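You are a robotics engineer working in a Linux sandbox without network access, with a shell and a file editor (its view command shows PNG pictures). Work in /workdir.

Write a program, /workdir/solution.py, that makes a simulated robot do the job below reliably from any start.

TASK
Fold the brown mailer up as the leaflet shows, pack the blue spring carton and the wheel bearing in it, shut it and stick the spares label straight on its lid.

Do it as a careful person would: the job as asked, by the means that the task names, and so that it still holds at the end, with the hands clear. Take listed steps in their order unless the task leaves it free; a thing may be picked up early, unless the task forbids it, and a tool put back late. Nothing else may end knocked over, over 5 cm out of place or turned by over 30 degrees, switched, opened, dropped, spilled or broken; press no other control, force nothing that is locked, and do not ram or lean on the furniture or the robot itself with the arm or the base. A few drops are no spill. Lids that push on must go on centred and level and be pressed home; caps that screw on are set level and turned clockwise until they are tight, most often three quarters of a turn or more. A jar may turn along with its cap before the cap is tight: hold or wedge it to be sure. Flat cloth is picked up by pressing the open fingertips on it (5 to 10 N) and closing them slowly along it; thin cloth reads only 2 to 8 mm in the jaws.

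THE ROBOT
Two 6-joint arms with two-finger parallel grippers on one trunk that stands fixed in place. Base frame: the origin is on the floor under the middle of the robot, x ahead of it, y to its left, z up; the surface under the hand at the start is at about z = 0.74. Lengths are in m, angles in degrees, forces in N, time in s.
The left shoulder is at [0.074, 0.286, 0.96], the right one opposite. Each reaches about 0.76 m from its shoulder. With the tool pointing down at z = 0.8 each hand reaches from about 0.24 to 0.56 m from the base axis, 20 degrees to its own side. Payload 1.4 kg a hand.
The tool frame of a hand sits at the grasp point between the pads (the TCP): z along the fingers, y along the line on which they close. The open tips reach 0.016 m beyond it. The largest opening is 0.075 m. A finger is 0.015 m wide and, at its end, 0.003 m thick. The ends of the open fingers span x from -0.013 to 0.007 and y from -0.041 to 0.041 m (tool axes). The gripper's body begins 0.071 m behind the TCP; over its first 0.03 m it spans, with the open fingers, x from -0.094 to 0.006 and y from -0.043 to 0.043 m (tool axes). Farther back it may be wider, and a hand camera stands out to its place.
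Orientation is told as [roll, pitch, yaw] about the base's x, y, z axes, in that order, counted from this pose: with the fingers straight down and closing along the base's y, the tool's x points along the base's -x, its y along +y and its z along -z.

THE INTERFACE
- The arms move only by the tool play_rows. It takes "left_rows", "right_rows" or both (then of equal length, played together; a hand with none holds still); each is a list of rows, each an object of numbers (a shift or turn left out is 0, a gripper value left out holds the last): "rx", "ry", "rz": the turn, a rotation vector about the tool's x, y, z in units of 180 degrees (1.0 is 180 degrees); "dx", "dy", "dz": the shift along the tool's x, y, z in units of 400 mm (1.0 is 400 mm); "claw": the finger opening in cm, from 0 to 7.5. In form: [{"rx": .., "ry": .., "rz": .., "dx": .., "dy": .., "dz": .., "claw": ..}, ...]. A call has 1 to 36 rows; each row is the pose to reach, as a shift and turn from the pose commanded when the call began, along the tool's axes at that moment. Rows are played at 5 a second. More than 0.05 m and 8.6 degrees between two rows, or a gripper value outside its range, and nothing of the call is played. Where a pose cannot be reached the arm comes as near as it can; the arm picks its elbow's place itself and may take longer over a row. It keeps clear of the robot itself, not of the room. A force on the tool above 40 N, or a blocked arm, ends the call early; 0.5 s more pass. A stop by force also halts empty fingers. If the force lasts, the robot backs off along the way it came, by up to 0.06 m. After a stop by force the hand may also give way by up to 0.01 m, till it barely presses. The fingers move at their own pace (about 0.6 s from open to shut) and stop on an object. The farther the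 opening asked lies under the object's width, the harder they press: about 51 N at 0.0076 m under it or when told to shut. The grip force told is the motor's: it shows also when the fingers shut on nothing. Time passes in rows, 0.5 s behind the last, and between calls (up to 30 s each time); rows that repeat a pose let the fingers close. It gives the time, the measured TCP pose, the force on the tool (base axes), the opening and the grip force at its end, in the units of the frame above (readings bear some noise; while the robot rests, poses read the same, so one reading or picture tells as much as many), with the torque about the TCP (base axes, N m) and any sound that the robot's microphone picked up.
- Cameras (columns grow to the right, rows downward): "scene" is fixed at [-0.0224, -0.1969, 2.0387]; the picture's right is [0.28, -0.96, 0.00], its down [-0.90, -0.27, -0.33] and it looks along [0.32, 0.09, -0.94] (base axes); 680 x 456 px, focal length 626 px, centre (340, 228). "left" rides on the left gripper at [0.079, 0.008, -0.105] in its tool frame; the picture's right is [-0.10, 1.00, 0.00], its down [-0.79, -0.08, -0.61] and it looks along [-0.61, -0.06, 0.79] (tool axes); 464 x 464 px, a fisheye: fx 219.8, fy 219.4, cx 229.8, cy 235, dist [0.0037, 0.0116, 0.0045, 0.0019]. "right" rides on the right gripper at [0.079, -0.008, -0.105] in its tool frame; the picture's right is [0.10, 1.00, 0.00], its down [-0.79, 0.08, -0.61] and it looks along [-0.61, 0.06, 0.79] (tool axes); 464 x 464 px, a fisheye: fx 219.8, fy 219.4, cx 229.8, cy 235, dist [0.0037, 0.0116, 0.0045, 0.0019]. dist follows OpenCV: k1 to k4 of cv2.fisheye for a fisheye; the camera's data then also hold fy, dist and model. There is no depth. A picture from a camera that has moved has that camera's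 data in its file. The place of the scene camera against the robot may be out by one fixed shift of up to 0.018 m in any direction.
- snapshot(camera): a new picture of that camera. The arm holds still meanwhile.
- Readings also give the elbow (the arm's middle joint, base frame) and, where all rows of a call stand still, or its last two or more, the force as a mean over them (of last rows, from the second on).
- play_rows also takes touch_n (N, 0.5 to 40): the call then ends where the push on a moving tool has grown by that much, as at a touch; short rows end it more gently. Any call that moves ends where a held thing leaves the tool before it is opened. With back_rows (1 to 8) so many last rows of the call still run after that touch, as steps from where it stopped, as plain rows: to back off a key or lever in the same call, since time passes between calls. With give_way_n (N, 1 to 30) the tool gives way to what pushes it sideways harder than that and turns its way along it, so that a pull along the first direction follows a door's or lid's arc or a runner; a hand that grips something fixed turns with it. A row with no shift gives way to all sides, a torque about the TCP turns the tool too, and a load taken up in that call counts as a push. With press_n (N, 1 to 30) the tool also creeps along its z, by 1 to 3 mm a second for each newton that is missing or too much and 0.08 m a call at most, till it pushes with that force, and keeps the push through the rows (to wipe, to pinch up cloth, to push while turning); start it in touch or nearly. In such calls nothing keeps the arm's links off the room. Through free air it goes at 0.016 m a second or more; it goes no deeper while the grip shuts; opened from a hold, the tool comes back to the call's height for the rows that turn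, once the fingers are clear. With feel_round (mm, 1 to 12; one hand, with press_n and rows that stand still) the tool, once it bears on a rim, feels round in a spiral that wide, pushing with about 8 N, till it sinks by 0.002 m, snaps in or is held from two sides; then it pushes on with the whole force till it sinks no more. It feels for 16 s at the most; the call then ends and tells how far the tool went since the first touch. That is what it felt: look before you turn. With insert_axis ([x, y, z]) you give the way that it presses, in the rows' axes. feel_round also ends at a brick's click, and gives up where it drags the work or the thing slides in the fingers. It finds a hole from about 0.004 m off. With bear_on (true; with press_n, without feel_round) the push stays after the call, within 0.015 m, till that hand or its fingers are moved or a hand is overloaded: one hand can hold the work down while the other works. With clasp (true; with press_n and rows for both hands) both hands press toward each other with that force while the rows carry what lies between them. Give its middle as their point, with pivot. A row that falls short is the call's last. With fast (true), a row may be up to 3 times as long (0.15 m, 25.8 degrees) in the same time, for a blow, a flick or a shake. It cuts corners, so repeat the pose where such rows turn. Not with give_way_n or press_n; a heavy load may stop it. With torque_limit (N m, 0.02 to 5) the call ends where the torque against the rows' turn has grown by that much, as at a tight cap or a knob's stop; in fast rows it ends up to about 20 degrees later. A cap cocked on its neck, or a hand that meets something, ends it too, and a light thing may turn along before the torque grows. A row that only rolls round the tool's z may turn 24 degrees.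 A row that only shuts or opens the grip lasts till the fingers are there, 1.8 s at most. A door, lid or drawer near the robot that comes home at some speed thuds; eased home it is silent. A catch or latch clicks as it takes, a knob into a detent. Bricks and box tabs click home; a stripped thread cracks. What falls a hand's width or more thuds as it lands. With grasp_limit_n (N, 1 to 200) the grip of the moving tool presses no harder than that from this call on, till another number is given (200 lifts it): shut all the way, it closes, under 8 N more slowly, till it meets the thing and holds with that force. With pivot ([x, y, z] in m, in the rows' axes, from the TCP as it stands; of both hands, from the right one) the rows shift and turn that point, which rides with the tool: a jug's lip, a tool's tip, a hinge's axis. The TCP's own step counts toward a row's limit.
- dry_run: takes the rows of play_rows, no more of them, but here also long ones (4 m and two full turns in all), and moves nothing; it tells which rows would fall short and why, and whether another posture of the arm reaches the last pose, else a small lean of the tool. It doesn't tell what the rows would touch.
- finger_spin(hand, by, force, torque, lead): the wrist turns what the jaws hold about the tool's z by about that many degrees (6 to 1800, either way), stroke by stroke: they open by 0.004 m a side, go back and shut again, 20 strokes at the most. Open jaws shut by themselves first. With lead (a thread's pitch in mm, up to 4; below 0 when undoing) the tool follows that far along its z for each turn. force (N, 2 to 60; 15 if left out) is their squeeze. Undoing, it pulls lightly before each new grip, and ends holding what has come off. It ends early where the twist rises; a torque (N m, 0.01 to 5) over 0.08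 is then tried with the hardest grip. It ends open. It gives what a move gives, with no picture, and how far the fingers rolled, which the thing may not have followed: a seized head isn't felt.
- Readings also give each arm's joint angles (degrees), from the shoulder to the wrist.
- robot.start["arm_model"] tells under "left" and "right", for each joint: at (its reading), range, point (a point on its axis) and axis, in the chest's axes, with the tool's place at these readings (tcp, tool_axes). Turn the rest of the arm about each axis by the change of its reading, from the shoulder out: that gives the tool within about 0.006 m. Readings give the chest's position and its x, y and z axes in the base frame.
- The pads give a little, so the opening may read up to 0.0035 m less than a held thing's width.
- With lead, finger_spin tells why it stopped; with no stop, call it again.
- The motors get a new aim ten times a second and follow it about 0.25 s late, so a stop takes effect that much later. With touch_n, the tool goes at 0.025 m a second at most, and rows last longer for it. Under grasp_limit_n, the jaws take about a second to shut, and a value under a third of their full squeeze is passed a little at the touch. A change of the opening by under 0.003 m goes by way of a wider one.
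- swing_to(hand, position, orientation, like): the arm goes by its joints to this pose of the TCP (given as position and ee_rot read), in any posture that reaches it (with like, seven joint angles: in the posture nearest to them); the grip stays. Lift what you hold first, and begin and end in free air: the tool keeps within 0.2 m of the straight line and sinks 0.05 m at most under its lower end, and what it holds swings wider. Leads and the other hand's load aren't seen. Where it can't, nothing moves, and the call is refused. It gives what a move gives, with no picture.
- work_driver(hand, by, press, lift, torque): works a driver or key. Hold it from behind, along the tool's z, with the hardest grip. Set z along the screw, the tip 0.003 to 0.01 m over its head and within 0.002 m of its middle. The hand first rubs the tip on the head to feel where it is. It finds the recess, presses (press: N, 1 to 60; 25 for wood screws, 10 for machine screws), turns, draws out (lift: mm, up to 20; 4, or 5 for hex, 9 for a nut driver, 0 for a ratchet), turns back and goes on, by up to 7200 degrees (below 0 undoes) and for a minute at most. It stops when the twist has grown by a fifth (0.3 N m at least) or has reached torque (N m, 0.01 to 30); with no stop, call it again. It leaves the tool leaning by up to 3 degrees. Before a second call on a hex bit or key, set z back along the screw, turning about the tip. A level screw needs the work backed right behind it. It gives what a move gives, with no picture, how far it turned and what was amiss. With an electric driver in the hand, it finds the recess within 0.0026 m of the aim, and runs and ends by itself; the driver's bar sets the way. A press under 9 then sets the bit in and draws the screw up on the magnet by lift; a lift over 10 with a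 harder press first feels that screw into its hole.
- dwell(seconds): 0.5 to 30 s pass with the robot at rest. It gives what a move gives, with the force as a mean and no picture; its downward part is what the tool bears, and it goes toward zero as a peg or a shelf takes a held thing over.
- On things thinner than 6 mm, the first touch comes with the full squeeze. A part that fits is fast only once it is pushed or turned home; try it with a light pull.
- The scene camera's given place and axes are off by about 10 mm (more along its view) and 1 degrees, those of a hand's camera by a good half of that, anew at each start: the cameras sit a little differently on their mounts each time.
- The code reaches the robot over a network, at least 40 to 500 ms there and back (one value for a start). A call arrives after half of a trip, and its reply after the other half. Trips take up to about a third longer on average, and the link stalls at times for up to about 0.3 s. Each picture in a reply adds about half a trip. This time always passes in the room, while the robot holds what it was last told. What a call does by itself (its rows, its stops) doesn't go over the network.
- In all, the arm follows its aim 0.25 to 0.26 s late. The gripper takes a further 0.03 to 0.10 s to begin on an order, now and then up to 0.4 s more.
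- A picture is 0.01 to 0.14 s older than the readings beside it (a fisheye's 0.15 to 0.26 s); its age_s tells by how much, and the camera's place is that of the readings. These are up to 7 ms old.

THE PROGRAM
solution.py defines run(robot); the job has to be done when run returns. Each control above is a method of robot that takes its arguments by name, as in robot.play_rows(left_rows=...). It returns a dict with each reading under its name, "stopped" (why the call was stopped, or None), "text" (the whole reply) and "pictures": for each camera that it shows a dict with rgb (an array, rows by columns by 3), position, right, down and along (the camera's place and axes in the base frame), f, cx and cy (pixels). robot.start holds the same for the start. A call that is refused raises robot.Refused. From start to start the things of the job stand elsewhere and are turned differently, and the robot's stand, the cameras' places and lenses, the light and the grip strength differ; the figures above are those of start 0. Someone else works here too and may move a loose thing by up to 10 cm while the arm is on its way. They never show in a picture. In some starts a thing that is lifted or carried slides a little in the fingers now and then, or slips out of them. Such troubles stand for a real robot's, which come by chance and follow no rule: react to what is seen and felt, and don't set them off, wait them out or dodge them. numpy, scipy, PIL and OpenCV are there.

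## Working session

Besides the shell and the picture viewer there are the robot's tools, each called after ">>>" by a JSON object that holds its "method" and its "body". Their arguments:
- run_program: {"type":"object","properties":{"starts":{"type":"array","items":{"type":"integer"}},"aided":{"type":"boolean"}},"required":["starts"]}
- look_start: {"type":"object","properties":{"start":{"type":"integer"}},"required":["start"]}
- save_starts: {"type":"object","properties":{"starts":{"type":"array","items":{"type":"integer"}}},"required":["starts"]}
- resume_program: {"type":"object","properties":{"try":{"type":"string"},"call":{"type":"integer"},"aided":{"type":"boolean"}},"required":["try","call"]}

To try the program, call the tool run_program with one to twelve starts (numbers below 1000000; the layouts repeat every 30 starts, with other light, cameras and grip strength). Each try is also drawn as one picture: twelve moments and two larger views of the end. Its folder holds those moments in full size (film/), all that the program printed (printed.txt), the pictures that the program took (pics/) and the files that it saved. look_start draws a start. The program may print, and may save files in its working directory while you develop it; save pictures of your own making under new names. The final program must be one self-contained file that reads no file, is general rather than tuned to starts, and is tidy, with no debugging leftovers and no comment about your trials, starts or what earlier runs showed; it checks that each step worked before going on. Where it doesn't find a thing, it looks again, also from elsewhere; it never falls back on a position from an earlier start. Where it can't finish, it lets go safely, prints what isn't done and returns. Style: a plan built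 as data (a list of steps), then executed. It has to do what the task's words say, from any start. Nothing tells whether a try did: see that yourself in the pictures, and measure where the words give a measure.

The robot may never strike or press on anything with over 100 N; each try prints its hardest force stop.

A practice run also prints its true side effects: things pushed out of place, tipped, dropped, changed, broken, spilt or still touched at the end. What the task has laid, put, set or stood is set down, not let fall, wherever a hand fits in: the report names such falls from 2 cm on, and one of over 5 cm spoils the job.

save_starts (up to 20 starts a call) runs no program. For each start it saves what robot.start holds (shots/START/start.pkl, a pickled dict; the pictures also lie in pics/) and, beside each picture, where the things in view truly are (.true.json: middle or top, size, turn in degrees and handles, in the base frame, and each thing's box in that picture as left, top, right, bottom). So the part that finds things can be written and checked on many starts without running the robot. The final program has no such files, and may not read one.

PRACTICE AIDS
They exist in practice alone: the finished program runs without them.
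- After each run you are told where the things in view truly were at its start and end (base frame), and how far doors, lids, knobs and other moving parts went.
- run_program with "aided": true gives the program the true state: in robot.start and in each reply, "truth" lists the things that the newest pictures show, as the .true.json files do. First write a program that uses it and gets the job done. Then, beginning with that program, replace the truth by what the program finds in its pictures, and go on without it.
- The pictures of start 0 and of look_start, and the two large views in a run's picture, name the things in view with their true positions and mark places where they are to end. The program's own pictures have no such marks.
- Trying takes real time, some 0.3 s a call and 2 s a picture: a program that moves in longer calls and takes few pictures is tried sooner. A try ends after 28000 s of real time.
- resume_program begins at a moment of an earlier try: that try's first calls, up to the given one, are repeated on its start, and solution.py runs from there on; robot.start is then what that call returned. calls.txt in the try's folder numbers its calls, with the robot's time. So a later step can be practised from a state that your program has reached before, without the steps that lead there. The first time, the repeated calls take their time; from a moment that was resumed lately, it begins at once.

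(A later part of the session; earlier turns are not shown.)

View /workdir/v/m0.png

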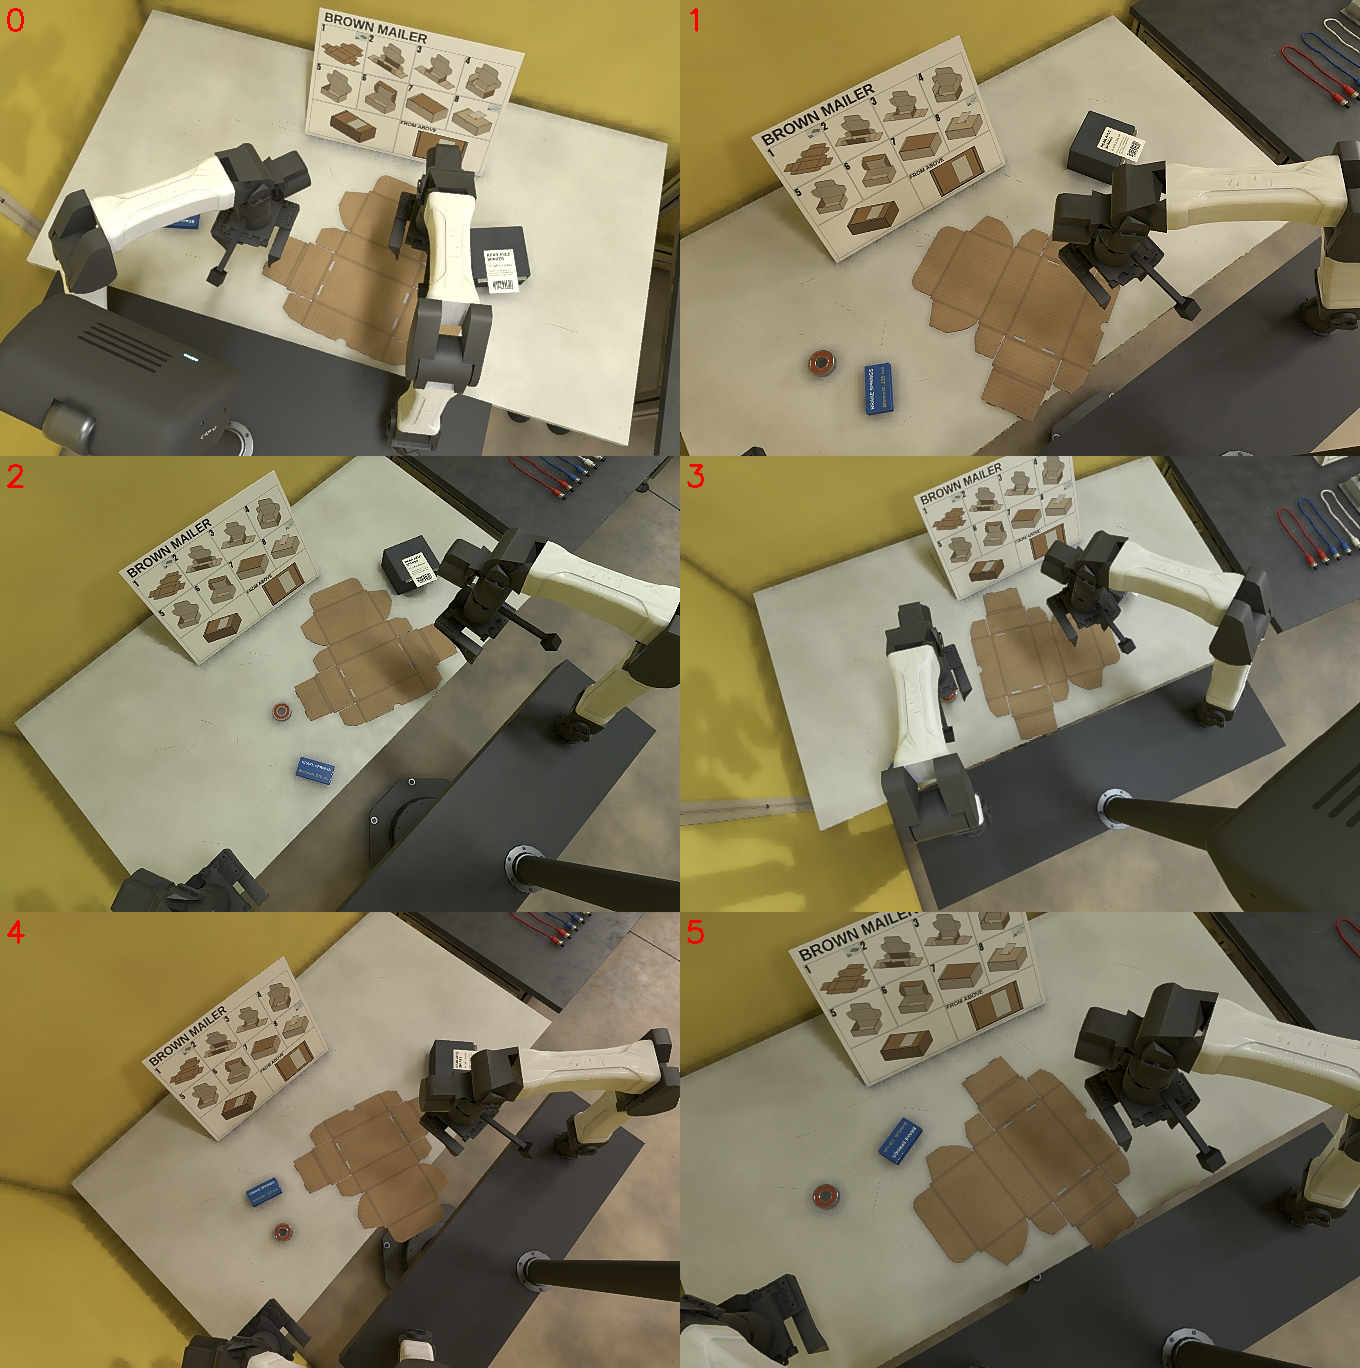

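View /workdir/v/m6.png

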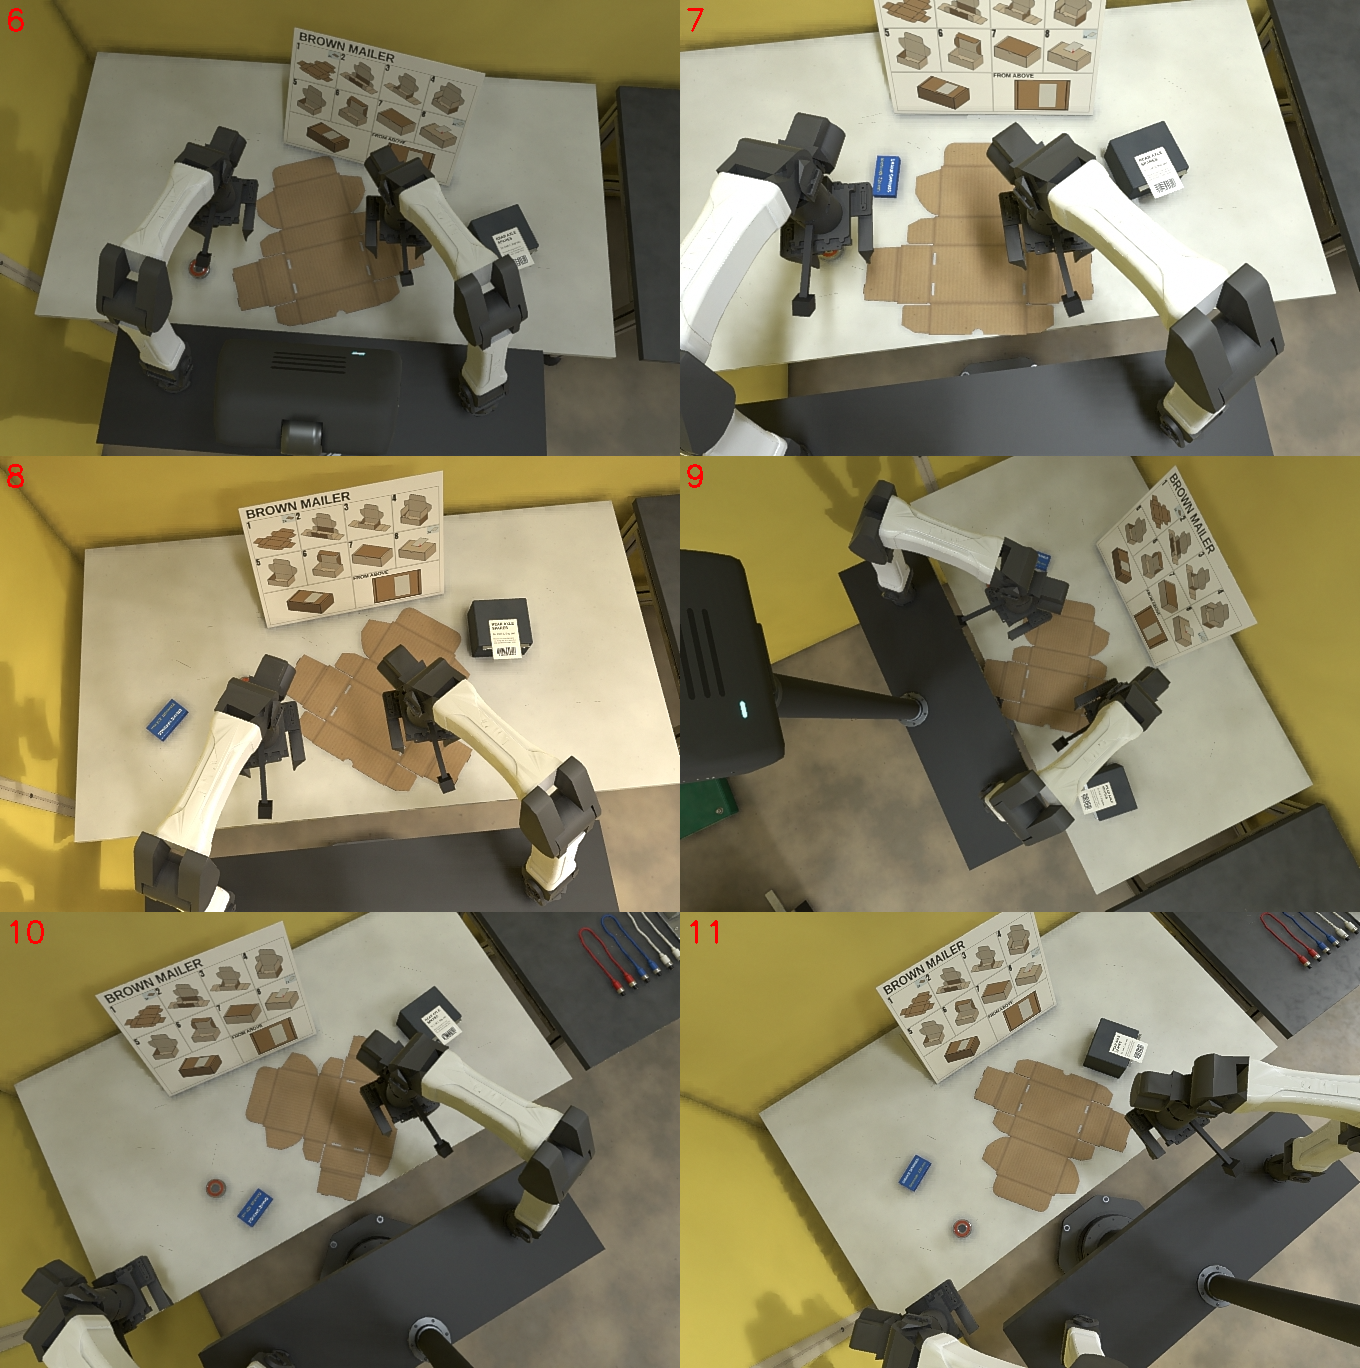

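```bash
cd /workdir; python3 -c "
import cv2, numpy as np, pickle
# rectified top views on the table plane
def rect(p, z=0.742, x0=0.1,x1=0.95,y0=-0.6,y1=0.65,res=0.003):
    xs=np.arange(x1,x0,-res); ys=np.arange(y1,y0,-res)
    X,Y=np.meshgrid(xs,ys,indexing='ij')
    P=np.stack([X,Y,np.full_like(X,z)],-1)-p['position']
    u=P@p['right']/(P@p['along'])*p['f']+p['cx']; v=P@p['down']/(P@p['along'])*p['f']+p['cy']
    return cv2.remap(p['rgb'][...,::-1].copy(),u.astype('f4'),v.astype('f4'),cv2.INTER_LINEAR)
ims=[]
for i in range(30):
    s=pickle.load(open(f'shots/{i}/start.pkl','rb'))
    im=rect(s['pictures']['scene']); cv2.putText(im,str(i),(5,30),0,1,(0,0,255),2); ims.append(im)
    print(i,s['left_position'],s['left_ee_rot'],s['right_position'],s['right_ee_rot'],s['chest position'],s['pictures']['scene']['position'],s['pictures']['scene']['f'],s['pictures']['scene']['rgb'].shape)
cv2.imwrite('v/a.png',np.vstack([np.hstack(ims[k:k+4]) for k in range(12,28,4)]))
"

```

```text
0 [0.2674, 0.0512, 0.9762] [-0.6, 0.1, -0.1] [0.3557, -0.2343, 0.955] [-0.3, -0.1, 0.0] [0.0, 0.0, 0.9602] [-0.0224 -0.1969  2.0387] 626.4 (456, 680, 3)
1 [0.2619, 0.5877, 0.9562] [0.6, -0.4, 0.1] [0.2736, -0.0159, 0.955] [0.0, -0.4, 0.1] [-0.0, 0.0, 0.9599] [0.1348 0.3034 1.7496] 527.1 (456, 680, 3)
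2 [0.2846, 0.4263, 0.9868] [0.8, 0.5, 0.0] [0.3167, -0.2359, 0.9981] [0.4, -0.3, 0.0] [-0.0001, -0.0, 0.9599] [0.293  0.1937 1.7689] 414.8 (456, 680, 3)
3 [0.3003, 0.2567, 0.9555] [-0.3, -0.3, 0.0] [0.3225, -0.0858, 0.9556] [0.5, -0.1, 0.0] [0.0001, 0.0001, 0.9602] [0.0926 0.2088 1.7659] 384.5 (456, 680, 3)
4 [0.2492, 0.4813, 0.9552] [0.7, 0.5, 0.0] [0.2602, -0.0799, 1.0007] [0.6, 0.0, 0.1] [-0.0, -0.0001, 0.96] [0.3105 0.264  1.7895] 390.1 (456, 680, 3)
5 [0.2313, 0.4965, 0.9816] [0.3, 0.0, 0.1] [0.2651, -0.0718, 1.0092] [0.5, -0.7, 0.0] [-0.0, -0.0, 0.9601] [0.1611 0.2002 1.729 ] 517.5 (456, 680, 3)
6 [0.3281, 0.2193, 0.9554] [-0.4, -0.1, 0.0] [0.313, -0.1152, 0.9556] [0.6, -0.1, 0.1] [0.0, -0.0, 0.96] [-0.0489 -0.0355  2.1322] 626.4 (456, 680, 3)
7 [0.3486, 0.1864, 0.9553] [-0.3, -0.2, 0.0] [0.31, -0.1246, 0.9555] [0.5, -0.2, 0.1] [0.0, -0.0, 0.96] [ 0.1356 -0.0603  1.7173] 516.6 (456, 680, 3)
8 [0.2911, 0.1637, 1.0039] [-0.6, -0.1, 0.0] [0.3163, -0.1066, 0.9555] [0.5, -0.1, 0.0] [-0.0002, 0.0002, 0.96] [0.0826 0.0567 2.0806] 626.4 (456, 680, 3)
9 [0.2623, 0.0741, 0.9854] [-0.5, 0.1, -0.1] [0.3335, -0.2173, 0.9553] [0.1, -1.0, -0.1] [-0.0001, 0.0, 0.9599] [ 0.1986 -0.1487  1.7934] 355.4 (456, 680, 3)
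10 [0.2792, 0.4436, 0.9534] [0.8, 0.2, 0.1] [0.3593, -0.1644, 0.9551] [0.4, -0.1, 0.0] [-0.0, -0.0002, 0.96] [0.2524 0.042  1.7928] 420.2 (456, 680, 3)
11 [0.2269, 0.5043, 0.9545] [0.8, 0.5, 0.1] [0.2674, -0.0602, 0.9971] [0.1, -0.4, 0.2] [0.0001, -0.0, 0.9603] [0.3106 0.3009 1.7587] 385.6 (456, 680, 3)
12 [0.339, 0.2023, 0.9557] [-0.5, -0.1, 0.1] [0.2716, -0.0254, 0.9559] [0.6, 0.0, 0.2] [-0.0, -0.0001, 0.96] [0.0571 0.0465 2.0454] 626.4 (456, 680, 3)
13 [0.3188, 0.1, 0.9555] [-0.3, 0.0, 0.0] [0.3052, -0.1357, 0.9561] [0.6, -0.2, 0.0] [-0.0, -0.0, 0.9601] [ 0.2321 -0.0101  1.7682] 405.2 (456, 680, 3)
14 [0.2865, 0.1717, 0.9872] [-0.5, -0.1, 0.0] [0.2638, -0.0741, 1.01] [-0.1, -0.3, 0.2] [-0.0, -0.0, 0.96] [ 0.1785 -0.2516  1.774 ] 335.3 (456, 680, 3)
15 [0.2564, 0.4748, 0.9549] [1.0, 0.5, 0.2] [0.2652, -0.4541, 0.9824] [-0.9, 0.2, 0.0] [-0.0001, 0.0001, 0.9601] [ 0.1998 -0.1178  1.796 ] 458.3 (456, 680, 3)
16 [0.3135, 0.1191, 0.9553] [0.2, -0.3, 0.1] [0.3521, -0.1796, 0.9552] [0.5, -0.2, -0.1] [0.0001, 0.0002, 0.9599] [ 0.2416 -0.2126  1.7505] 435.4 (456, 680, 3)
17 [0.3025, 0.5552, 0.9554] [1.2, 0.3, 0.2] [0.2521, -0.1034, 1.0167] [0.6, 0.0, 0.1] [0.0001, -0.0001, 0.96] [0.035  0.1939 1.8206] 626.4 (456, 680, 3)
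18 [0.3208, 0.2292, 0.9555] [-0.4, -0.1, -0.1] [0.2929, -0.4109, 0.9531] [-0.8, 0.2, -0.1] [0.0001, 0.0, 0.9601] [0.222  0.2511 1.7843] 485.2 (456, 680, 3)
19 [0.2758, 0.4465, 1.018] [1.3, -0.4, 0.4] [0.3101, -0.1333, 1.0127] [0.4, -1.3, 0.0] [-0.0, 0.0001, 0.9599] [0.2576 0.2902 1.7829] 448.8 (456, 680, 3)
20 [0.2711, 0.3193, 0.9961] [0.2, -0.1, 0.0] [0.2721, 0.0232, 0.9769] [0.2, 0.1, 0.1] [0.0001, -0.0001, 0.96] [-0.0078  0.2383  2.0559] 626.4 (456, 680, 3)
21 [0.3509, 0.1793, 0.9557] [-0.2, 0.2, 0.0] [0.3136, -0.1125, 0.9557] [0.5, 0.0, 0.2] [-0.0001, -0.0, 0.9601] [0.3146 0.222  1.781 ] 370.3 (456, 680, 3)
22 [0.3386, 0.3539, 0.9553] [-0.3, -0.2, -0.4] [0.2742, -0.0042, 0.9548] [0.1, -0.4, 0.1] [-0.0001, -0.0, 0.96] [0.1026 0.4343 1.9884] 598.3 (456, 680, 3)
23 [0.2817, 0.1804, 0.9995] [0.3, -0.1, -0.1] [0.267, -0.0606, 1.0075] [0.1, -0.3, 0.0] [-0.0, -0.0001, 0.96] [ 0.0232 -0.0704  2.1052] 626.4 (456, 680, 3)
24 [0.2586, 0.4706, 0.9833] [1.2, 0.1, 0.1] [0.3111, -0.123, 0.9558] [0.3, -0.3, 0.1] [-0.0, 0.0, 0.9598] [ 0.2777 -0.0054  1.8622] 503.8 (456, 680, 3)
25 [0.3114, 0.1242, 1.0055] [0.1, -0.5, -0.1] [0.3052, -0.1354, 0.9559] [0.6, -0.2, 0.0] [0.0001, 0.0, 0.9601] [ 0.0408 -0.213   2.1128] 626.4 (456, 680, 3)
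26 [0.3103, 0.123, 0.9562] [-0.5, -0.1, 0.0] [0.3199, -0.0992, 0.9554] [0.0, -0.4, 0.2] [0.0, -0.0001, 0.9599] [0.1475 0.188  2.086 ] 626.4 (456, 680, 3)
27 [0.3097, 0.247, 0.9555] [0.3, -0.2, 0.0] [0.2722, -0.0104, 0.9551] [0.5, 0.2, 0.2] [-0.0001, -0.0001, 0.9599] [0.3746 0.0338 1.7614] 505.4 (456, 680, 3)
28 [0.1936, 0.5215, 1.0233] [0.5, 0.2, 0.1] [0.2703, -0.0357, 0.9555] [0.6, 0.0, 0.1] [0.0001, 0.0001, 0.9601] [0.3039 0.2328 1.8196] 570.2 (456, 680, 3)
29 [0.2896, 0.1653, 0.9803] [-0.2, 0.3, 0.0] [0.3051, -0.1346, 0.9558] [0.5, -0.2, 0.1] [-0.0001, 0.0001, 0.96] [ 0.1087 -0.316   2.0501] 626.4 (456, 680, 3)
```

View /workdir/v/a.png

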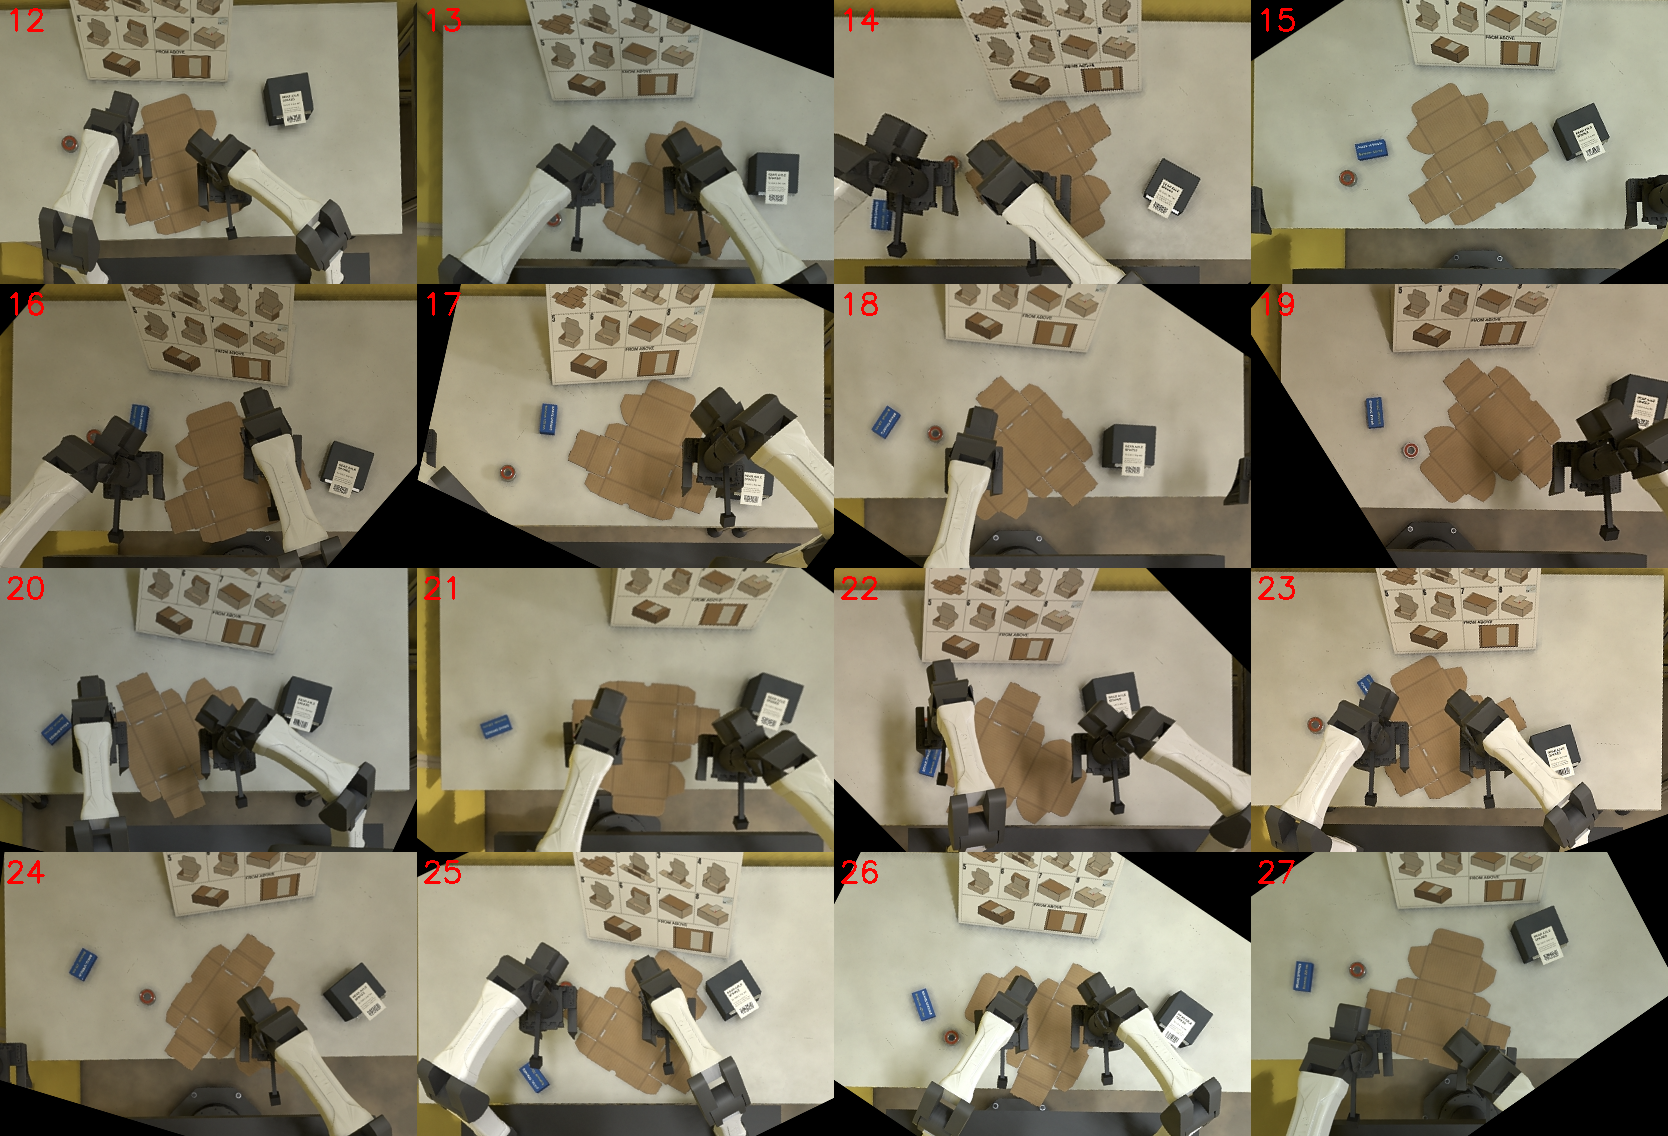

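```bash
cd /workdir; cat > geo.py <<'E'
import json,pickle,numpy as np,collections
A=collections.defaultdict(list)
for i in range(30):
    T={}
    for c in ['scene','right','left']:
        for x in json.load(open(f'shots/{i}/pics/000_{c}.true.json'))['things']: T[x['name']]=x
    m=T['brown mailer']; 
    # refine yaw from pivots
    a=np.radians(m['yaw'])
    l,r=T.get('brown mailer left inner wall'),T.get('brown mailer right inner wall')
    if l and r:
        d=np.array(r['handles'][0])-l['handles'][0]; a=np.arctan2(d[1],d[0])
    R=np.array([[np.cos(a),np.sin(a),0],[-np.sin(a),np.cos(a),0],[0,0,1]]); c=np.array(m['centre']); c[2]=0.74
    for n,x in T.items():
        if n.startswith('brown mailer '):
            for k in ('centre','pivot','top'):
                if k in x: A[n,k].append(R@(np.array(x[k])-c))
            if 'handles' in x:
                for j,h in enumerate(x['handles']): A[n,'h%d'%j].append(R@(np.array(h)-c))
            if 'axis' in x: A[n,'axis'].append(R@np.array(x['axis'])/1000); A[n,'now'].append(np.array([x['now'],*x['shut_open']])/1000)
for k in sorted(A): print(k[0][13:],k[1],len(A[k]),(np.mean(A[k],0)*1000).round(1),(np.std(A[k],0)*1000).round(1))
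for i in [2]:
    for c in ['scene','right','left']:
        for x in json.load(open(f'shots/{i}/pics/000_{c}.true.json'))['things']:
            if 'label' in x['name']: print(x)
E
python3 geo.py; python3 -c "
import cv2, numpy as np, pickle
s=pickle.load(open('shots/15/start.pkl','rb'))
im=s['pictures']['scene']['rgb'][...,::-1]
cv2.imwrite('v/a.png',cv2.resize(im,None,fx=2,fy=2,interpolation=cv2.INTER_CUBIC))
"; which gcc g++ cc clang; pip list 2>/dev/null
```

```text
back wall axis 24 [ 1. -0.  0.] [0. 0. 0.]
back wall centre 24 [ 0.  86.2  1. ] [0.5 0.4 0.2]
back wall now 24 [ 0. 90.  0.] [0. 0. 0.]
back wall pivot 24 [-0.  56.4  1. ] [0.5 0.4 0.2]
front wall axis 24 [-1.  0.  0.] [0. 0. 0.]
front wall centre 24 [ -0.  -85.7   1. ] [0.5 0.4 0.2]
front wall now 24 [ 0. 90.  0.] [0. 0. 0.]
front wall pivot 24 [ -0.1 -56.5   1. ] [0.4 0.4 0.2]
inside top 30 [-0.  4.  3.] [0.4 0.4 0. ]
left back ear axis 19 [0. 1. 0.] [0. 0. 0.]
left back ear centre 19 [-114.7   85.     1. ] [0.5 0.5 0. ]
left back ear h0 19 [-134.3   81.1    1. ] [0.5 0.6 0. ]
left back ear now 19 [ 0. 90.  0.] [0. 0. 0.]
left back ear pivot 19 [-89.9  86.9   1. ] [0.5 0.4 0. ]
left front ear axis 21 [0. 1. 0.] [0. 0. 0.]
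left front ear centre 21 [-114.9  -84.6    1. ] [0.4 0.6 0.2]
left front ear h0 21 [-134.5  -80.7    1. ] [0.5 0.7 0.2]
left front ear now 21 [ 0. 90.  0.] [0. 0. 0.]
left front ear pivot 21 [-89.9 -86.7   1. ] [0.5 0.4 0.2]
left inner wall axis 18 [0. 1. 0.] [0. 0. 0.]
left inner wall centre 18 [-1.882e+02  1.000e-01  1.100e+00] [0.4 0.6 0.2]
left inner wall h0 18 [-2.096e+02  1.000e-01  1.100e+00] [0.4 0.6 0.2]
left inner wall now 18 [ 0. 90.  0.] [0. 0. 0.]
left inner wall pivot 18 [-159.2   -0.     1.1] [0.3 0.6 0.2]
left lid wing axis 14 [0. 1. 0.] [0. 0. 0.]
left lid wing centre 14 [-103.6  171.4    1. ] [0.7 0.6 0. ]
left lid wing h0 14 [-123.8  183.     1. ] [0.7 0.7 0. ]
left lid wing now 14 [ 0. 90.  0.] [0. 0. 0.]
left lid wing pivot 14 [-81.9 168.9   1. ] [0.6 0.4 0. ]
left outer wall axis 24 [0. 1. 0.] [0. 0. 0.]
left outer wall centre 24 [-1.23e+02 -1.00e-01  1.00e+00] [0.4 0.6 0.2]
left outer wall now 24 [ 0. 90.  0.] [0. 0. 0.]
left outer wall pivot 24 [-93.3   0.2   1. ] [0.5 0.5 0.2]
left wall top axis 18 [0. 1. 0.] [0. 0. 0.]
left wall top centre 18 [-1.559e+02  1.000e-01  1.000e+00] [0.5 0.5 0. ]
left wall top now 18 [ 0. 90.  0.] [0. 0. 0.]
left wall top pivot 18 [-1.523e+02  1.000e-01  1.000e+00] [0.5 0.7 0. ]
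lid axis 13 [ 1. -0.  0.] [0. 0. 0.]
lid centre 13 [  0.  170.4   1. ] [0.9 0.4 0. ]
lid now 13 [ 0. 90.  0.] [0. 0. 0.]
lid pivot 13 [1.000e-01 1.157e+02 1.000e+00] [0.7 0.5 0. ]
right back ear axis 21 [-0. -1.  0.] [0. 0. 0.]
right back ear centre 21 [114.8  84.5   1. ] [0.6 0.7 0.2]
right back ear h0 21 [134.4  80.7   1. ] [0.5 0.8 0.2]
right back ear now 21 [ 0. 90.  0.] [0. 0. 0.]
right back ear pivot 21 [90.  86.6  1. ] [0.4 0.5 0.2]
right front ear axis 25 [-0. -1.  0.] [0. 0. 0.]
right front ear centre 25 [114.7 -84.7   1. ] [0.5 0.5 0.2]
right front ear h0 25 [134.2 -80.9   1. ] [0.5 0.7 0.2]
right front ear now 25 [ 0. 90.  0.] [0. 0. 0.]
right front ear pivot 25 [ 89.7 -86.9   1. ] [0.4 0.4 0.2]
right inner wall axis 20 [ 0. -1.  0.] [0. 0. 0.]
right inner wall centre 20 [188.2  -0.    1.1] [0.4 0.8 0.2]
right inner wall h0 20 [209.4  -0.    1.1] [0.4 0.8 0.2]
right inner wall now 20 [ 0. 90.  0.] [0. 0. 0.]
right inner wall pivot 20 [1.592e+02 1.000e-01 1.100e+00] [0.4 0.7 0.2]
right lid wing axis 16 [-0. -1.  0.] [0. 0. 0.]
right lid wing centre 16 [103.6 171.2   1.1] [0.9 0.7 0.2]
right lid wing h0 16 [124.1 182.8   1.1] [1.  0.8 0.2]
right lid wing now 16 [ 0. 90.  0.] [0. 0. 0.]
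right lid wing pivot 16 [ 82.  168.7   1.1] [1.  0.7 0.2]
right outer wall axis 26 [-0. -1.  0.] [0. 0. 0.]
right outer wall centre 26 [ 1.229e+02 -1.000e-01  1.000e+00] [0.4 0.5 0.2]
right outer wall now 26 [ 0. 90.  0.] [0. 0. 0.]
right outer wall pivot 26 [93.3 -0.1  1. ] [0.4 0.5 0.2]
right wall top axis 24 [-0. -1.  0.] [0. 0. 0.]
right wall top centre 24 [ 1.558e+02 -1.000e-01  1.000e+00] [0.4 0.7 0.2]
right wall top now 24 [ 0. 90.  0.] [0. 0. 0.]
right wall top pivot 24 [152.4  -0.    1. ] [0.4 0.7 0.2]
tuck flap axis 11 [ 1. -0.  0.] [0. 0. 0.]
tuck flap centre 11 [-1.000e-01  2.511e+02  1.000e+00] [1.  0.5 0. ]
tuck flap h0 11 [1.000e-01 2.693e+02 1.000e+00] [1.  0.4 0. ]
tuck flap now 11 [ 0. 90.  0.] [0. 0. 0.]
tuck flap pivot 11 [  0. 225.   1.] [0.9 0.4 0. ]
{'name': 'spares label', 'centre': [0.584, -0.396, 0.815], 'size': [0.06, 0.09, 0.0], 'yaw': -110.0, 'tilt': 0, 'foot_top_z': [0.814, 0.816], 'box': [402, 96, 437, 131]}
{'name': 'label feeder', 'centre': [0.62, -0.409, 0.777], 'size': [0.12, 0.118, 0.075], 'yaw': -110.0, 'tilt': 0, 'foot_top_z': [0.74, 0.815], 'box': [381, 79, 440, 139]}
{'name': 'spares label', 'centre': [0.584, -0.396, 0.815], 'size': [0.06, 0.09, 0.0], 'yaw': -110.0, 'tilt': 0, 'foot_top_z': [0.814, 0.816]}
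{'name': 'label feeder', 'centre': [0.62, -0.409, 0.777], 'size': [0.12, 0.118, 0.075], 'yaw': -110.0, 'tilt': 0, 'foot_top_z': [0.74, 0.815], 'box': [106, 245, 133, 274]}
{'name': 'spares label', 'centre': [0.584, -0.396, 0.815], 'size': [0.06, 0.09, 0.0], 'yaw': -110.0, 'tilt': 0, 'foot_top_z': [0.814, 0.816], 'box': [-3, 275, 17, 296]}
{'name': 'label feeder', 'centre': [0.62, -0.409, 0.777], 'size': [0.12, 0.118, 0.075], 'yaw': -110.0, 'tilt': 0, 'foot_top_z': [0.74, 0.815], 'box': [-5, 264, 39, 309]}which: no gcc in (/usr/local/sbin:/usr/local/bin:/usr/sbin:/usr/bin:/sbin:/bin)
which: no g++ in (/usr/local/sbin:/usr/local/bin:/usr/sbin:/usr/bin:/sbin:/bin)
which: no cc in (/usr/local/sbin:/usr/local/bin:/usr/sbin:/usr/bin:/sbin:/bin)
which: no clang in (/usr/local/sbin:/usr/local/bin:/usr/sbin:/usr/bin:/sbin:/bin)
```

```bash
mkdir -p /workdir/src; cd /workdir; cat > src/x0.py <<'E'
import numpy as np, time, os, sys, pickle
from scipy.spatial.transform import Rotation as Rot
R0=np.diag([-1.,1,-1])
def rot_of(e): return Rot.from_euler('xyz',e,degrees=True).as_matrix()@R0
class Arm:
    def __init__(s,robot,side):
        s.r=robot; s.side=side
        s.p=np.array(robot.start[side+'_position']); s.R=rot_of(robot.start[side+'_ee_rot'])
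    def rows(s,p,R,claw=None,step=0.04,hold=0):
        p=np.array(p,float); d=s.R.T@(p-s.p); w=Rot.from_matrix(s.R.T@R).as_rotvec()
        n=max(1,int(np.ceil(max(np.linalg.norm(d)/step,np.degrees(np.linalg.norm(w))/8))))
        out=[]
        for t in list(np.arange(1,n+1)/n)+[1]*hold:
            r=dict(zip(('dx','dy','dz','rx','ry','rz'),map(float,[*(d*t/0.4),*(w*t/np.pi)])))
            if claw is not None: r['claw']=claw
            out.append(r)
        return out
    def go(s,p,R,claw=None,step=0.04,hold=0,**kw):
        t=time.time()
        r=s.r.play_rows(**{s.side+'_rows':s.rows(p,R,claw,step,hold)},**kw)
        s.p=np.array(p,float); s.R=R
        print(s.side,'cmd',s.p.round(4),'got',r[s.side+'_position'],r[s.side+'_ee_rot'],r[s.side+'_contact_force'],r['stopped'],'t',r['t'],'real %.2f'%(time.time()-t),list(r.get('pictures',{})))
        return r
def run(robot):
    print(os.getcwd(),os.listdir('.'),sys.version,[a for a in dir(robot) if not a.startswith('_')])
    L,Rr=Arm(robot,'left'),Arm(robot,'right')
    r=L.go([0.35,0.12,0.90],R0); print(r['text']); print(r.keys())
    r=Rr.go([0.35,-0.12,0.90],R0)
    for c in ('left','right','scene'):
        t=time.time(); r=robot.snapshot(camera=c); print('snap',time.time()-t, r['text'])
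    L.go([0.35,0.05,0.90],rot_of([0,0,0]))
    Rr.go([0.35,-0.12,0.88],rot_of([0,0,80]))
    robot.snapshot(camera='right')
    L.go([0.35,0.05,0.90],rot_of([0,0,0]),claw=0,hold=4)
    robot.snapshot(camera='right');robot.snapshot(camera='left')
    L.go([0.35,0.08,0.90],rot_of([0,0,-85]),claw=7.5,hold=4)
    robot.snapshot(camera='right')
    L.go([0.35,0.08,0.90],rot_of([0,0,-85]),claw=0,hold=4)
    robot.snapshot(camera='right')
    Rr.go([0.35,-0.3,0.95],rot_of([0,0,0]))
    L.go([0.40,0.1,0.95],rot_of([-80,0,0]),claw=7.5,hold=4)
    robot.snapshot(camera='scene')
    L.go([0.45,0.1,0.95],rot_of([0,-80,0]),claw=7.5,hold=4)
    robot.snapshot(camera='scene')
    L.go([0.45,0.1,0.95],rot_of([0,-80,0]),claw=0,hold=4)
    robot.snapshot(camera='scene')
    L.go([0.45,0.12,0.82],R0,hold=4)
    r=L.go([0.45,0.12,0.73],R0,step=0.005,touch_n=4); print(r['text'])
    r=robot.play_rows(left_rows=[{}]*3); print(r['text'])
    r=robot.play_rows(left_rows=[{'dz':-0.02/0.4}]*3); print(r['text'])
    r=robot.dry_run(left_rows=[{'dx':-0.5/0.4}]); print(r)
E
cp src/x0.py solution.py
```

```text
(no output)
```

>>> {"method": "run_program", "body": {"starts": [15]}}

```text
start 15: the program ran to its end; ended at 42 s after 27 calls; force stops 0; side effects: none; picture: runs/003_start15/film.png
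truly, at the start (base frame, m): brown mailer middle [0.446, -0.049, 0.741], turned -59.0 degrees; blue spring carton middle [0.511, 0.268, 0.749], turned -79.0 degrees; brown mailer inside top [0.449, -0.047, 0.743], turned -59.0 degrees; wheel bearing middle [0.426, 0.336, 0.748], turned -114.0 degrees; spares label middle [0.518, -0.362, 0.815], turned -66.0 degrees; label feeder middle [0.553, -0.346, 0.777], turned -66.0 degrees; brown mailer right front ear middle [0.433, -0.191, 0.741], turned to -0.0 degrees (shut 90.0, open 0.0); brown mailer left inner wall middle [0.349, 0.113, 0.741], turned to 0.0 degrees (shut 90.0, open 0.0); brown mailer right inner wall middle [0.543, -0.21, 0.741], turned to 0.0 degrees (shut 90.0, open 0.0); brown mailer front wall middle [0.373, -0.093, 0.741], turned to 0.0 degrees (shut 90.0, open 0.0); brown mailer right wall top middle [0.526, -0.182, 0.741], turned to 0.0 degrees (shut 90.0, open 0.0); brown mailer right outer wall middle [0.51, -0.154, 0.741], turned to -0.0 degrees (shut 90.0, open 0.0)
truly, at the end (base frame, m): brown mailer middle [0.446, -0.049, 0.741], turned -59.0 degrees; blue spring carton middle [0.511, 0.268, 0.749], turned -79.0 degrees; brown mailer inside top [0.449, -0.047, 0.743], turned -59.0 degrees; wheel bearing middle [0.426, 0.336, 0.748], turned -114.0 degrees; spares label middle [0.518, -0.362, 0.815], turned -66.0 degrees; brown mailer front wall middle [0.373, -0.093, 0.741], turned to 0.0 degrees (shut 90.0, open 0.0); brown mailer left front ear middle [0.314, 0.006, 0.741], turned to -0.0 degrees (shut 90.0, open 0.0); brown mailer left outer wall middle [0.383, 0.057, 0.741], turned to -0.0 degrees (shut 90.0, open 0.0); brown mailer left wall top middle [0.366, 0.085, 0.741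], turned to 0.0 degrees (shut 90.0, open 0.0); brown mailer right front ear middle [0.433, -0.191, 0.741], turned to -0.0 degrees (shut 90.0, open 0.0); brown mailer back wall middle [0.52, -0.004, 0.741], turned to -0.0 degrees (shut 90.0, open 0.0); brown mailer right outer wall middle [0.51, -0.154, 0.741], turned to -0.0 degrees (shut 90.0, open 0.0); brown mailer left inner wall middle [0.349, 0.113, 0.741], turned to 0.0 degrees (shut 90.0, open 0.0); brown mailer left back ear middle [0.459, 0.093, 0.741], turned to 0.0 degrees (shut 90.0, open 0.0); brown mailer right wall top middle [0.526, -0.182, 0.741], turned to 0.0 degrees (shut 90.0, open 0.0); brown mailer right back ear middle [0.578, -0.103, 0.741], turned to 0.0 degrees (shut 90.0, open 0.0)
truly, parts that move: brown mailer right front ear turns from 90 (shut) to 0 (open) degrees: -0 at the start, -0 to -0 on the way, -0 at the end; brown mailer left inner wall turns from 90 (shut) to 0 (open) degrees: 0 at the start, 0 to 0 on the way, 0 at the end; brown mailer right inner wall turns from 90 (shut) to 0 (open) degrees: 0 at the start, 0 to 0 on the way, 0 at the end; brown mailer front wall turns from 90 (shut) to 0 (open) degrees: 0 at the start, 0 to 0 on the way, 0 at the end; brown mailer right wall top turns from 90 (shut) to 0 (open) degrees: 0 at the start, 0 to 0 on the way, 0 at the end; brown mailer right outer wall turns from 90 (shut) to 0 (open) degrees: -0 at the start, -0 to -0 on the way, -0 at the end; brown mailer left wall top turns from 90 (shut) to 0 (open) degrees: 0 at the start, 0 to 0 on the way, 0 at the end; brown mailer left outer wall turns from 90 (shut) to 0 (open) degrees: -0 at the start, -0 to -0 on the way, -0 at the end
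0.2257, 0.9634]
right_ee_rot: [0.0, -0.1, -54.0]
right_contact_force: [-0.3, 0.5, 1.1]
right_wrist_torque: [-0.01, 0.0, 0.0]
right_finger_gap: 0.0749
right_gripper_force: 0.0
right_joint angles: [12.8, -21.8, 0.0, 125.8, 75.9, 90.0, 66.8]
right_elbow: [-0.0175, -0.3176, 1.2052]
left joints allow a turn about the tool's z of: [210.0, -20.0]
chest position: [-0.0001, 0.0001, 0.9601]
chest axes: [[1.0, 0.0, 0.0], [0.0, 1.0, 0.0], [0.0, 0.0, 1.0]]
t: 40.0
left_position: [0.3833, -0.0744, 0.851]
left_ee_rot: [-66.3, 19.9, 24.3]
left_contact_force: [-1.4, -0.5, 1.3]
left_mean force: [-0.71, 0.67, 0.66]
left_wrist_torque: [0.0, -0.02, 0.0]
left_finger_gap: 0.0
left_gripper_force: 43.8
left_joint angles: [33.3, 42.1, 0.0, 123.4, -47.1, 52.6, 93.4]
left_elbow: [0.2263, 0.1902, 1.1567]
right_position: [0.2046, -0.2256, 0.9634]
right_ee_rot: [0.0, -0.1, -54.0]
right_contact_force: [0.4, 0.2, -0.9]
right_mean force: [-0.01, 0.35, -0.08]
right_wrist_torque: [0.02, 0.0, 0.01]
right_finger_gap: 0.0749
right_gripper_force: 0.0
right_joint angles: [12.8, -21.8, 0.0, 125.8, 75.9, 90.0, 66.8]
right_elbow: [-0.0175, -0.3176, 1.2052]
left joints allow a turn about the tool's z of: [210.0, -20.0]
chest position: [-0.0001, 0.0001, 0.9601]
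chest axes: [[1.0, 0.0, 0.0], [0.0, 1.0, 0.0], [0.0, 0.0, 1.0]]
t: 41.4
left_position: [0.3794, -0.0591, 0.8541]
left_ee_rot: [-65.9, 20.2, 24.8]
left_contact_force: [1.4, -0.5, -1.3]
left_mean force: [1.43, -1.26, -1.93]
left_wrist_torque: [0.0, 0.02, 0.02]
left_finger_gap: 0.0
left_gripper_force: 43.9
left_joint angles: [31.7, 39.9, 0.0, 126.6, -47.2, 51.5, 92.7]
left_elbow: [0.2197, 0.201, 1.1631]
right_position: [0.2046, -0.2256, 0.9634]
right_ee_rot: [0.0, -0.1, -54.0]
right_contact_force: [-0.2, 0.1, 0.3]
right_mean force: [-0.12, 0.18, -0.24]
right_wrist_torque: [0.0, -0.02, 0.03]
right_finger_gap: 0.0749
right_gripper_force: 0.0
right_joint angles: [12.8, -21.8, 0.0, 125.8, 75.9, 90.0, 66.8]
right_elbow: [-0.0175, -0.3176, 1.2052]
left joints allow a turn about the tool's z of: [210.0, -20.0]
chest position: [-0.0001, 0.0001, 0.9601]
chest axes: [[1.0, 0.0, 0.0], [0.0, 1.0, 0.0], [0.0, 0.0, 1.0]]
{'stopped': None, 'text': 'left hand would fall short: row 1 (row 1: the arm is stretched; short by 0.198 m and 0.0 degrees; no clear posture reaches the last pose from here)', 'left hand would fall short': 'row 1 (row 1: the arm is stretched; short by 0.198 m and 0.0 degrees; no clear posture reaches the last pose from here)', 'pictures': {}}
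```

```bash
cd /workdir; ls -t | head
```

```text
runs
solution.py
src
geo.py
v
shots
pics
start0
```

```bash
cd /workdir; ls -R runs | head -60; grep -v -E "^(left_|right_|chest)" runs/003_start15/printed.txt | cut -c1-400| head -70; cat runs/003_start15/calls.txt | cut -c1-200 | head -12
```

```text
runs:
003_start15

runs/003_start15:
calls.txt
film
film.png
pics
printed.txt
solution.py

runs/003_start15/film:
00_0s.png
01_5s.png
02_7s.png
03_7s.png
04_12s.png
05_20s.png
06_25s.png
07_27s.png
08_30s.png
09_30s.png
10_39s.png
11_42s.png

runs/003_start15/pics:
000_left.json
000_left.png
000_right.json
000_right.png
000_scene.json
000_scene.png
004_left.json
004_left.png
005_right.json
005_right.png
006_scene.json
006_scene.png
009_right.json
009_right.png
012_right.json
012_right.png
013_left.json
013_left.png
015_right.json
015_right.png
017_right.json
017_right.png
021_scene.json
021_scene.png
023_scene.json
023_scene.png
025_scene.json
025_scene.png
/workdir/runs/003_start15 ['.link', 'solution.py', 'printed.txt', 'pics'] 3.13.15 (main, Aug  5 2026, 12:25:43) [GCC 15.3.0] ['Refused', 'start']
left cmd [0.35 0.12 0.9 ] got [0.3483, 0.1191, 0.9015] [-0.7, 0.2, -0.1] [-1.6, 0.8, -1.8] None t 2.7 real 3.98 []
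t: 2.7
left joints allow a turn about the tool's z of: [150.0, -90.0]
dict_keys(['stopped', 'text', 't', 'left_position', 'left_ee_rot', 'left_contact_force', 'left_wrist_torque', 'left_finger_gap', 'left_gripper_force', 'left_joint angles', 'left_elbow', 'right_position', 'right_ee_rot', 'right_contact_force', 'right_wrist_torque', 'right_finger_gap', 'right_gripper_force', 'right_joint angles', 'right_elbow', "left joints allow a turn about the tool's z of", 'ches
right cmd [ 0.35 -0.12  0.9 ] got [0.3497, -0.1205, 0.9012] [0.2, 0.1, 0.0] [-3.7, -2.7, -0.2] None t 5.3 real 4.98 []
snap 2.7154765129089355 taken
snap 2.165809392929077 taken
snap 1.880655288696289 taken
left cmd [0.35 0.05 0.9 ] got [0.3477, 0.0483, 0.9016] [-0.7, 0.5, -0.2] [-5.7, 4.3, -1.2] None t 8.0 real 2.59 []
right cmd [ 0.35 -0.12  0.88] got [0.349, -0.1217, 0.894] [0.0, 0.3, 25.8] [-0.5, -1.7, -0.2] None t 9.6 real 2.70 []
left cmd [0.35 0.05 0.9 ] got [0.3492, 0.05, 0.9008] [-0.1, 0.1, 0.0] [1.0, 0.0, -0.2] None t 12.3 real 4.29 []
left cmd [0.35 0.08 0.9 ] got [0.3494, 0.051, 0.901] [-0.1, 0.2, 0.2] [-3.4, 2.2, -0.2] None t 14.3 real 1.98 []
left cmd [0.35 0.08 0.9 ] got [0.3496, 0.0502, 0.9007] [-0.2, 0.0, 0.0] [-0.2, -0.5, 0.3] None t 17.0 real 3.75 []
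right cmd [ 0.35 -0.3   0.95] got [0.2049, -0.2245, 0.9633] [0.3, -0.3, -53.6] [1.0, -0.4, 0.9] None t 20.4 real 5.84 []
left cmd [0.4  0.1  0.95] got [0.3348, 0.1017, 0.949] [-79.9, -0.1, 84.9] [0.4, 0.2, 0.7] None t 24.9 real 8.26 []
left cmd [0.45 0.1  0.95] got [0.3368, 0.1163, 0.9491] [-65.1, -17.9, 96.2] [0.0, 3.3, -0.9] None t 27.2 real 3.51 []
left cmd [0.45 0.1  0.95] got [0.3366, 0.1161, 0.9487] [-65.1, -18.2, 96.3] [0.0, 0.0, 0.2] None t 29.9 real 4.43 []
left cmd [0.45 0.12 0.82] got [0.3611, 0.004, 0.8849] [-66.5, 19.8, 24.6] [-1.1, 0.2, -0.2] None t 34.2 real 7.46 []
left cmd [0.45 0.12 0.73] got [0.3832, -0.0746, 0.8507] [-66.3, 19.9, 24.3] [-3.3, 1.5, 2.6] None t 38.6 real 6.98 []
t: 38.6
left joints allow a turn about the tool's z of: [210.0, -20.0]
t: 40.0
left joints allow a turn about the tool's z of: [210.0, -20.0]
t: 41.4
left joints allow a turn about the tool's z of: [210.0, -20.0]
{'stopped': None, 'text': 'left hand would fall short: row 1 (row 1: the arm is stretched; short by 0.198 m and 0.0 degrees; no clear posture reaches the last pose from here)', 'left hand would fall short': 'row 1 (row 1: the arm is stretched; short by 0.198 m and 0.0 degrees; no clear posture reaches the last pose from here)', 'pictures': {}}
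1 2.7 s play_rows
2 5.3 s play_rows
3 5.6 s snapshot
4 6.1 s snapshot
5 6.6 s snapshot
6 8.0 s play_rows
7 9.6 s play_rows
8 9.9 s snapshot
9 12.3 s play_rows
10 12.6 s snapshot
11 13.1 s snapshot
12 14.3 s play_rows
```

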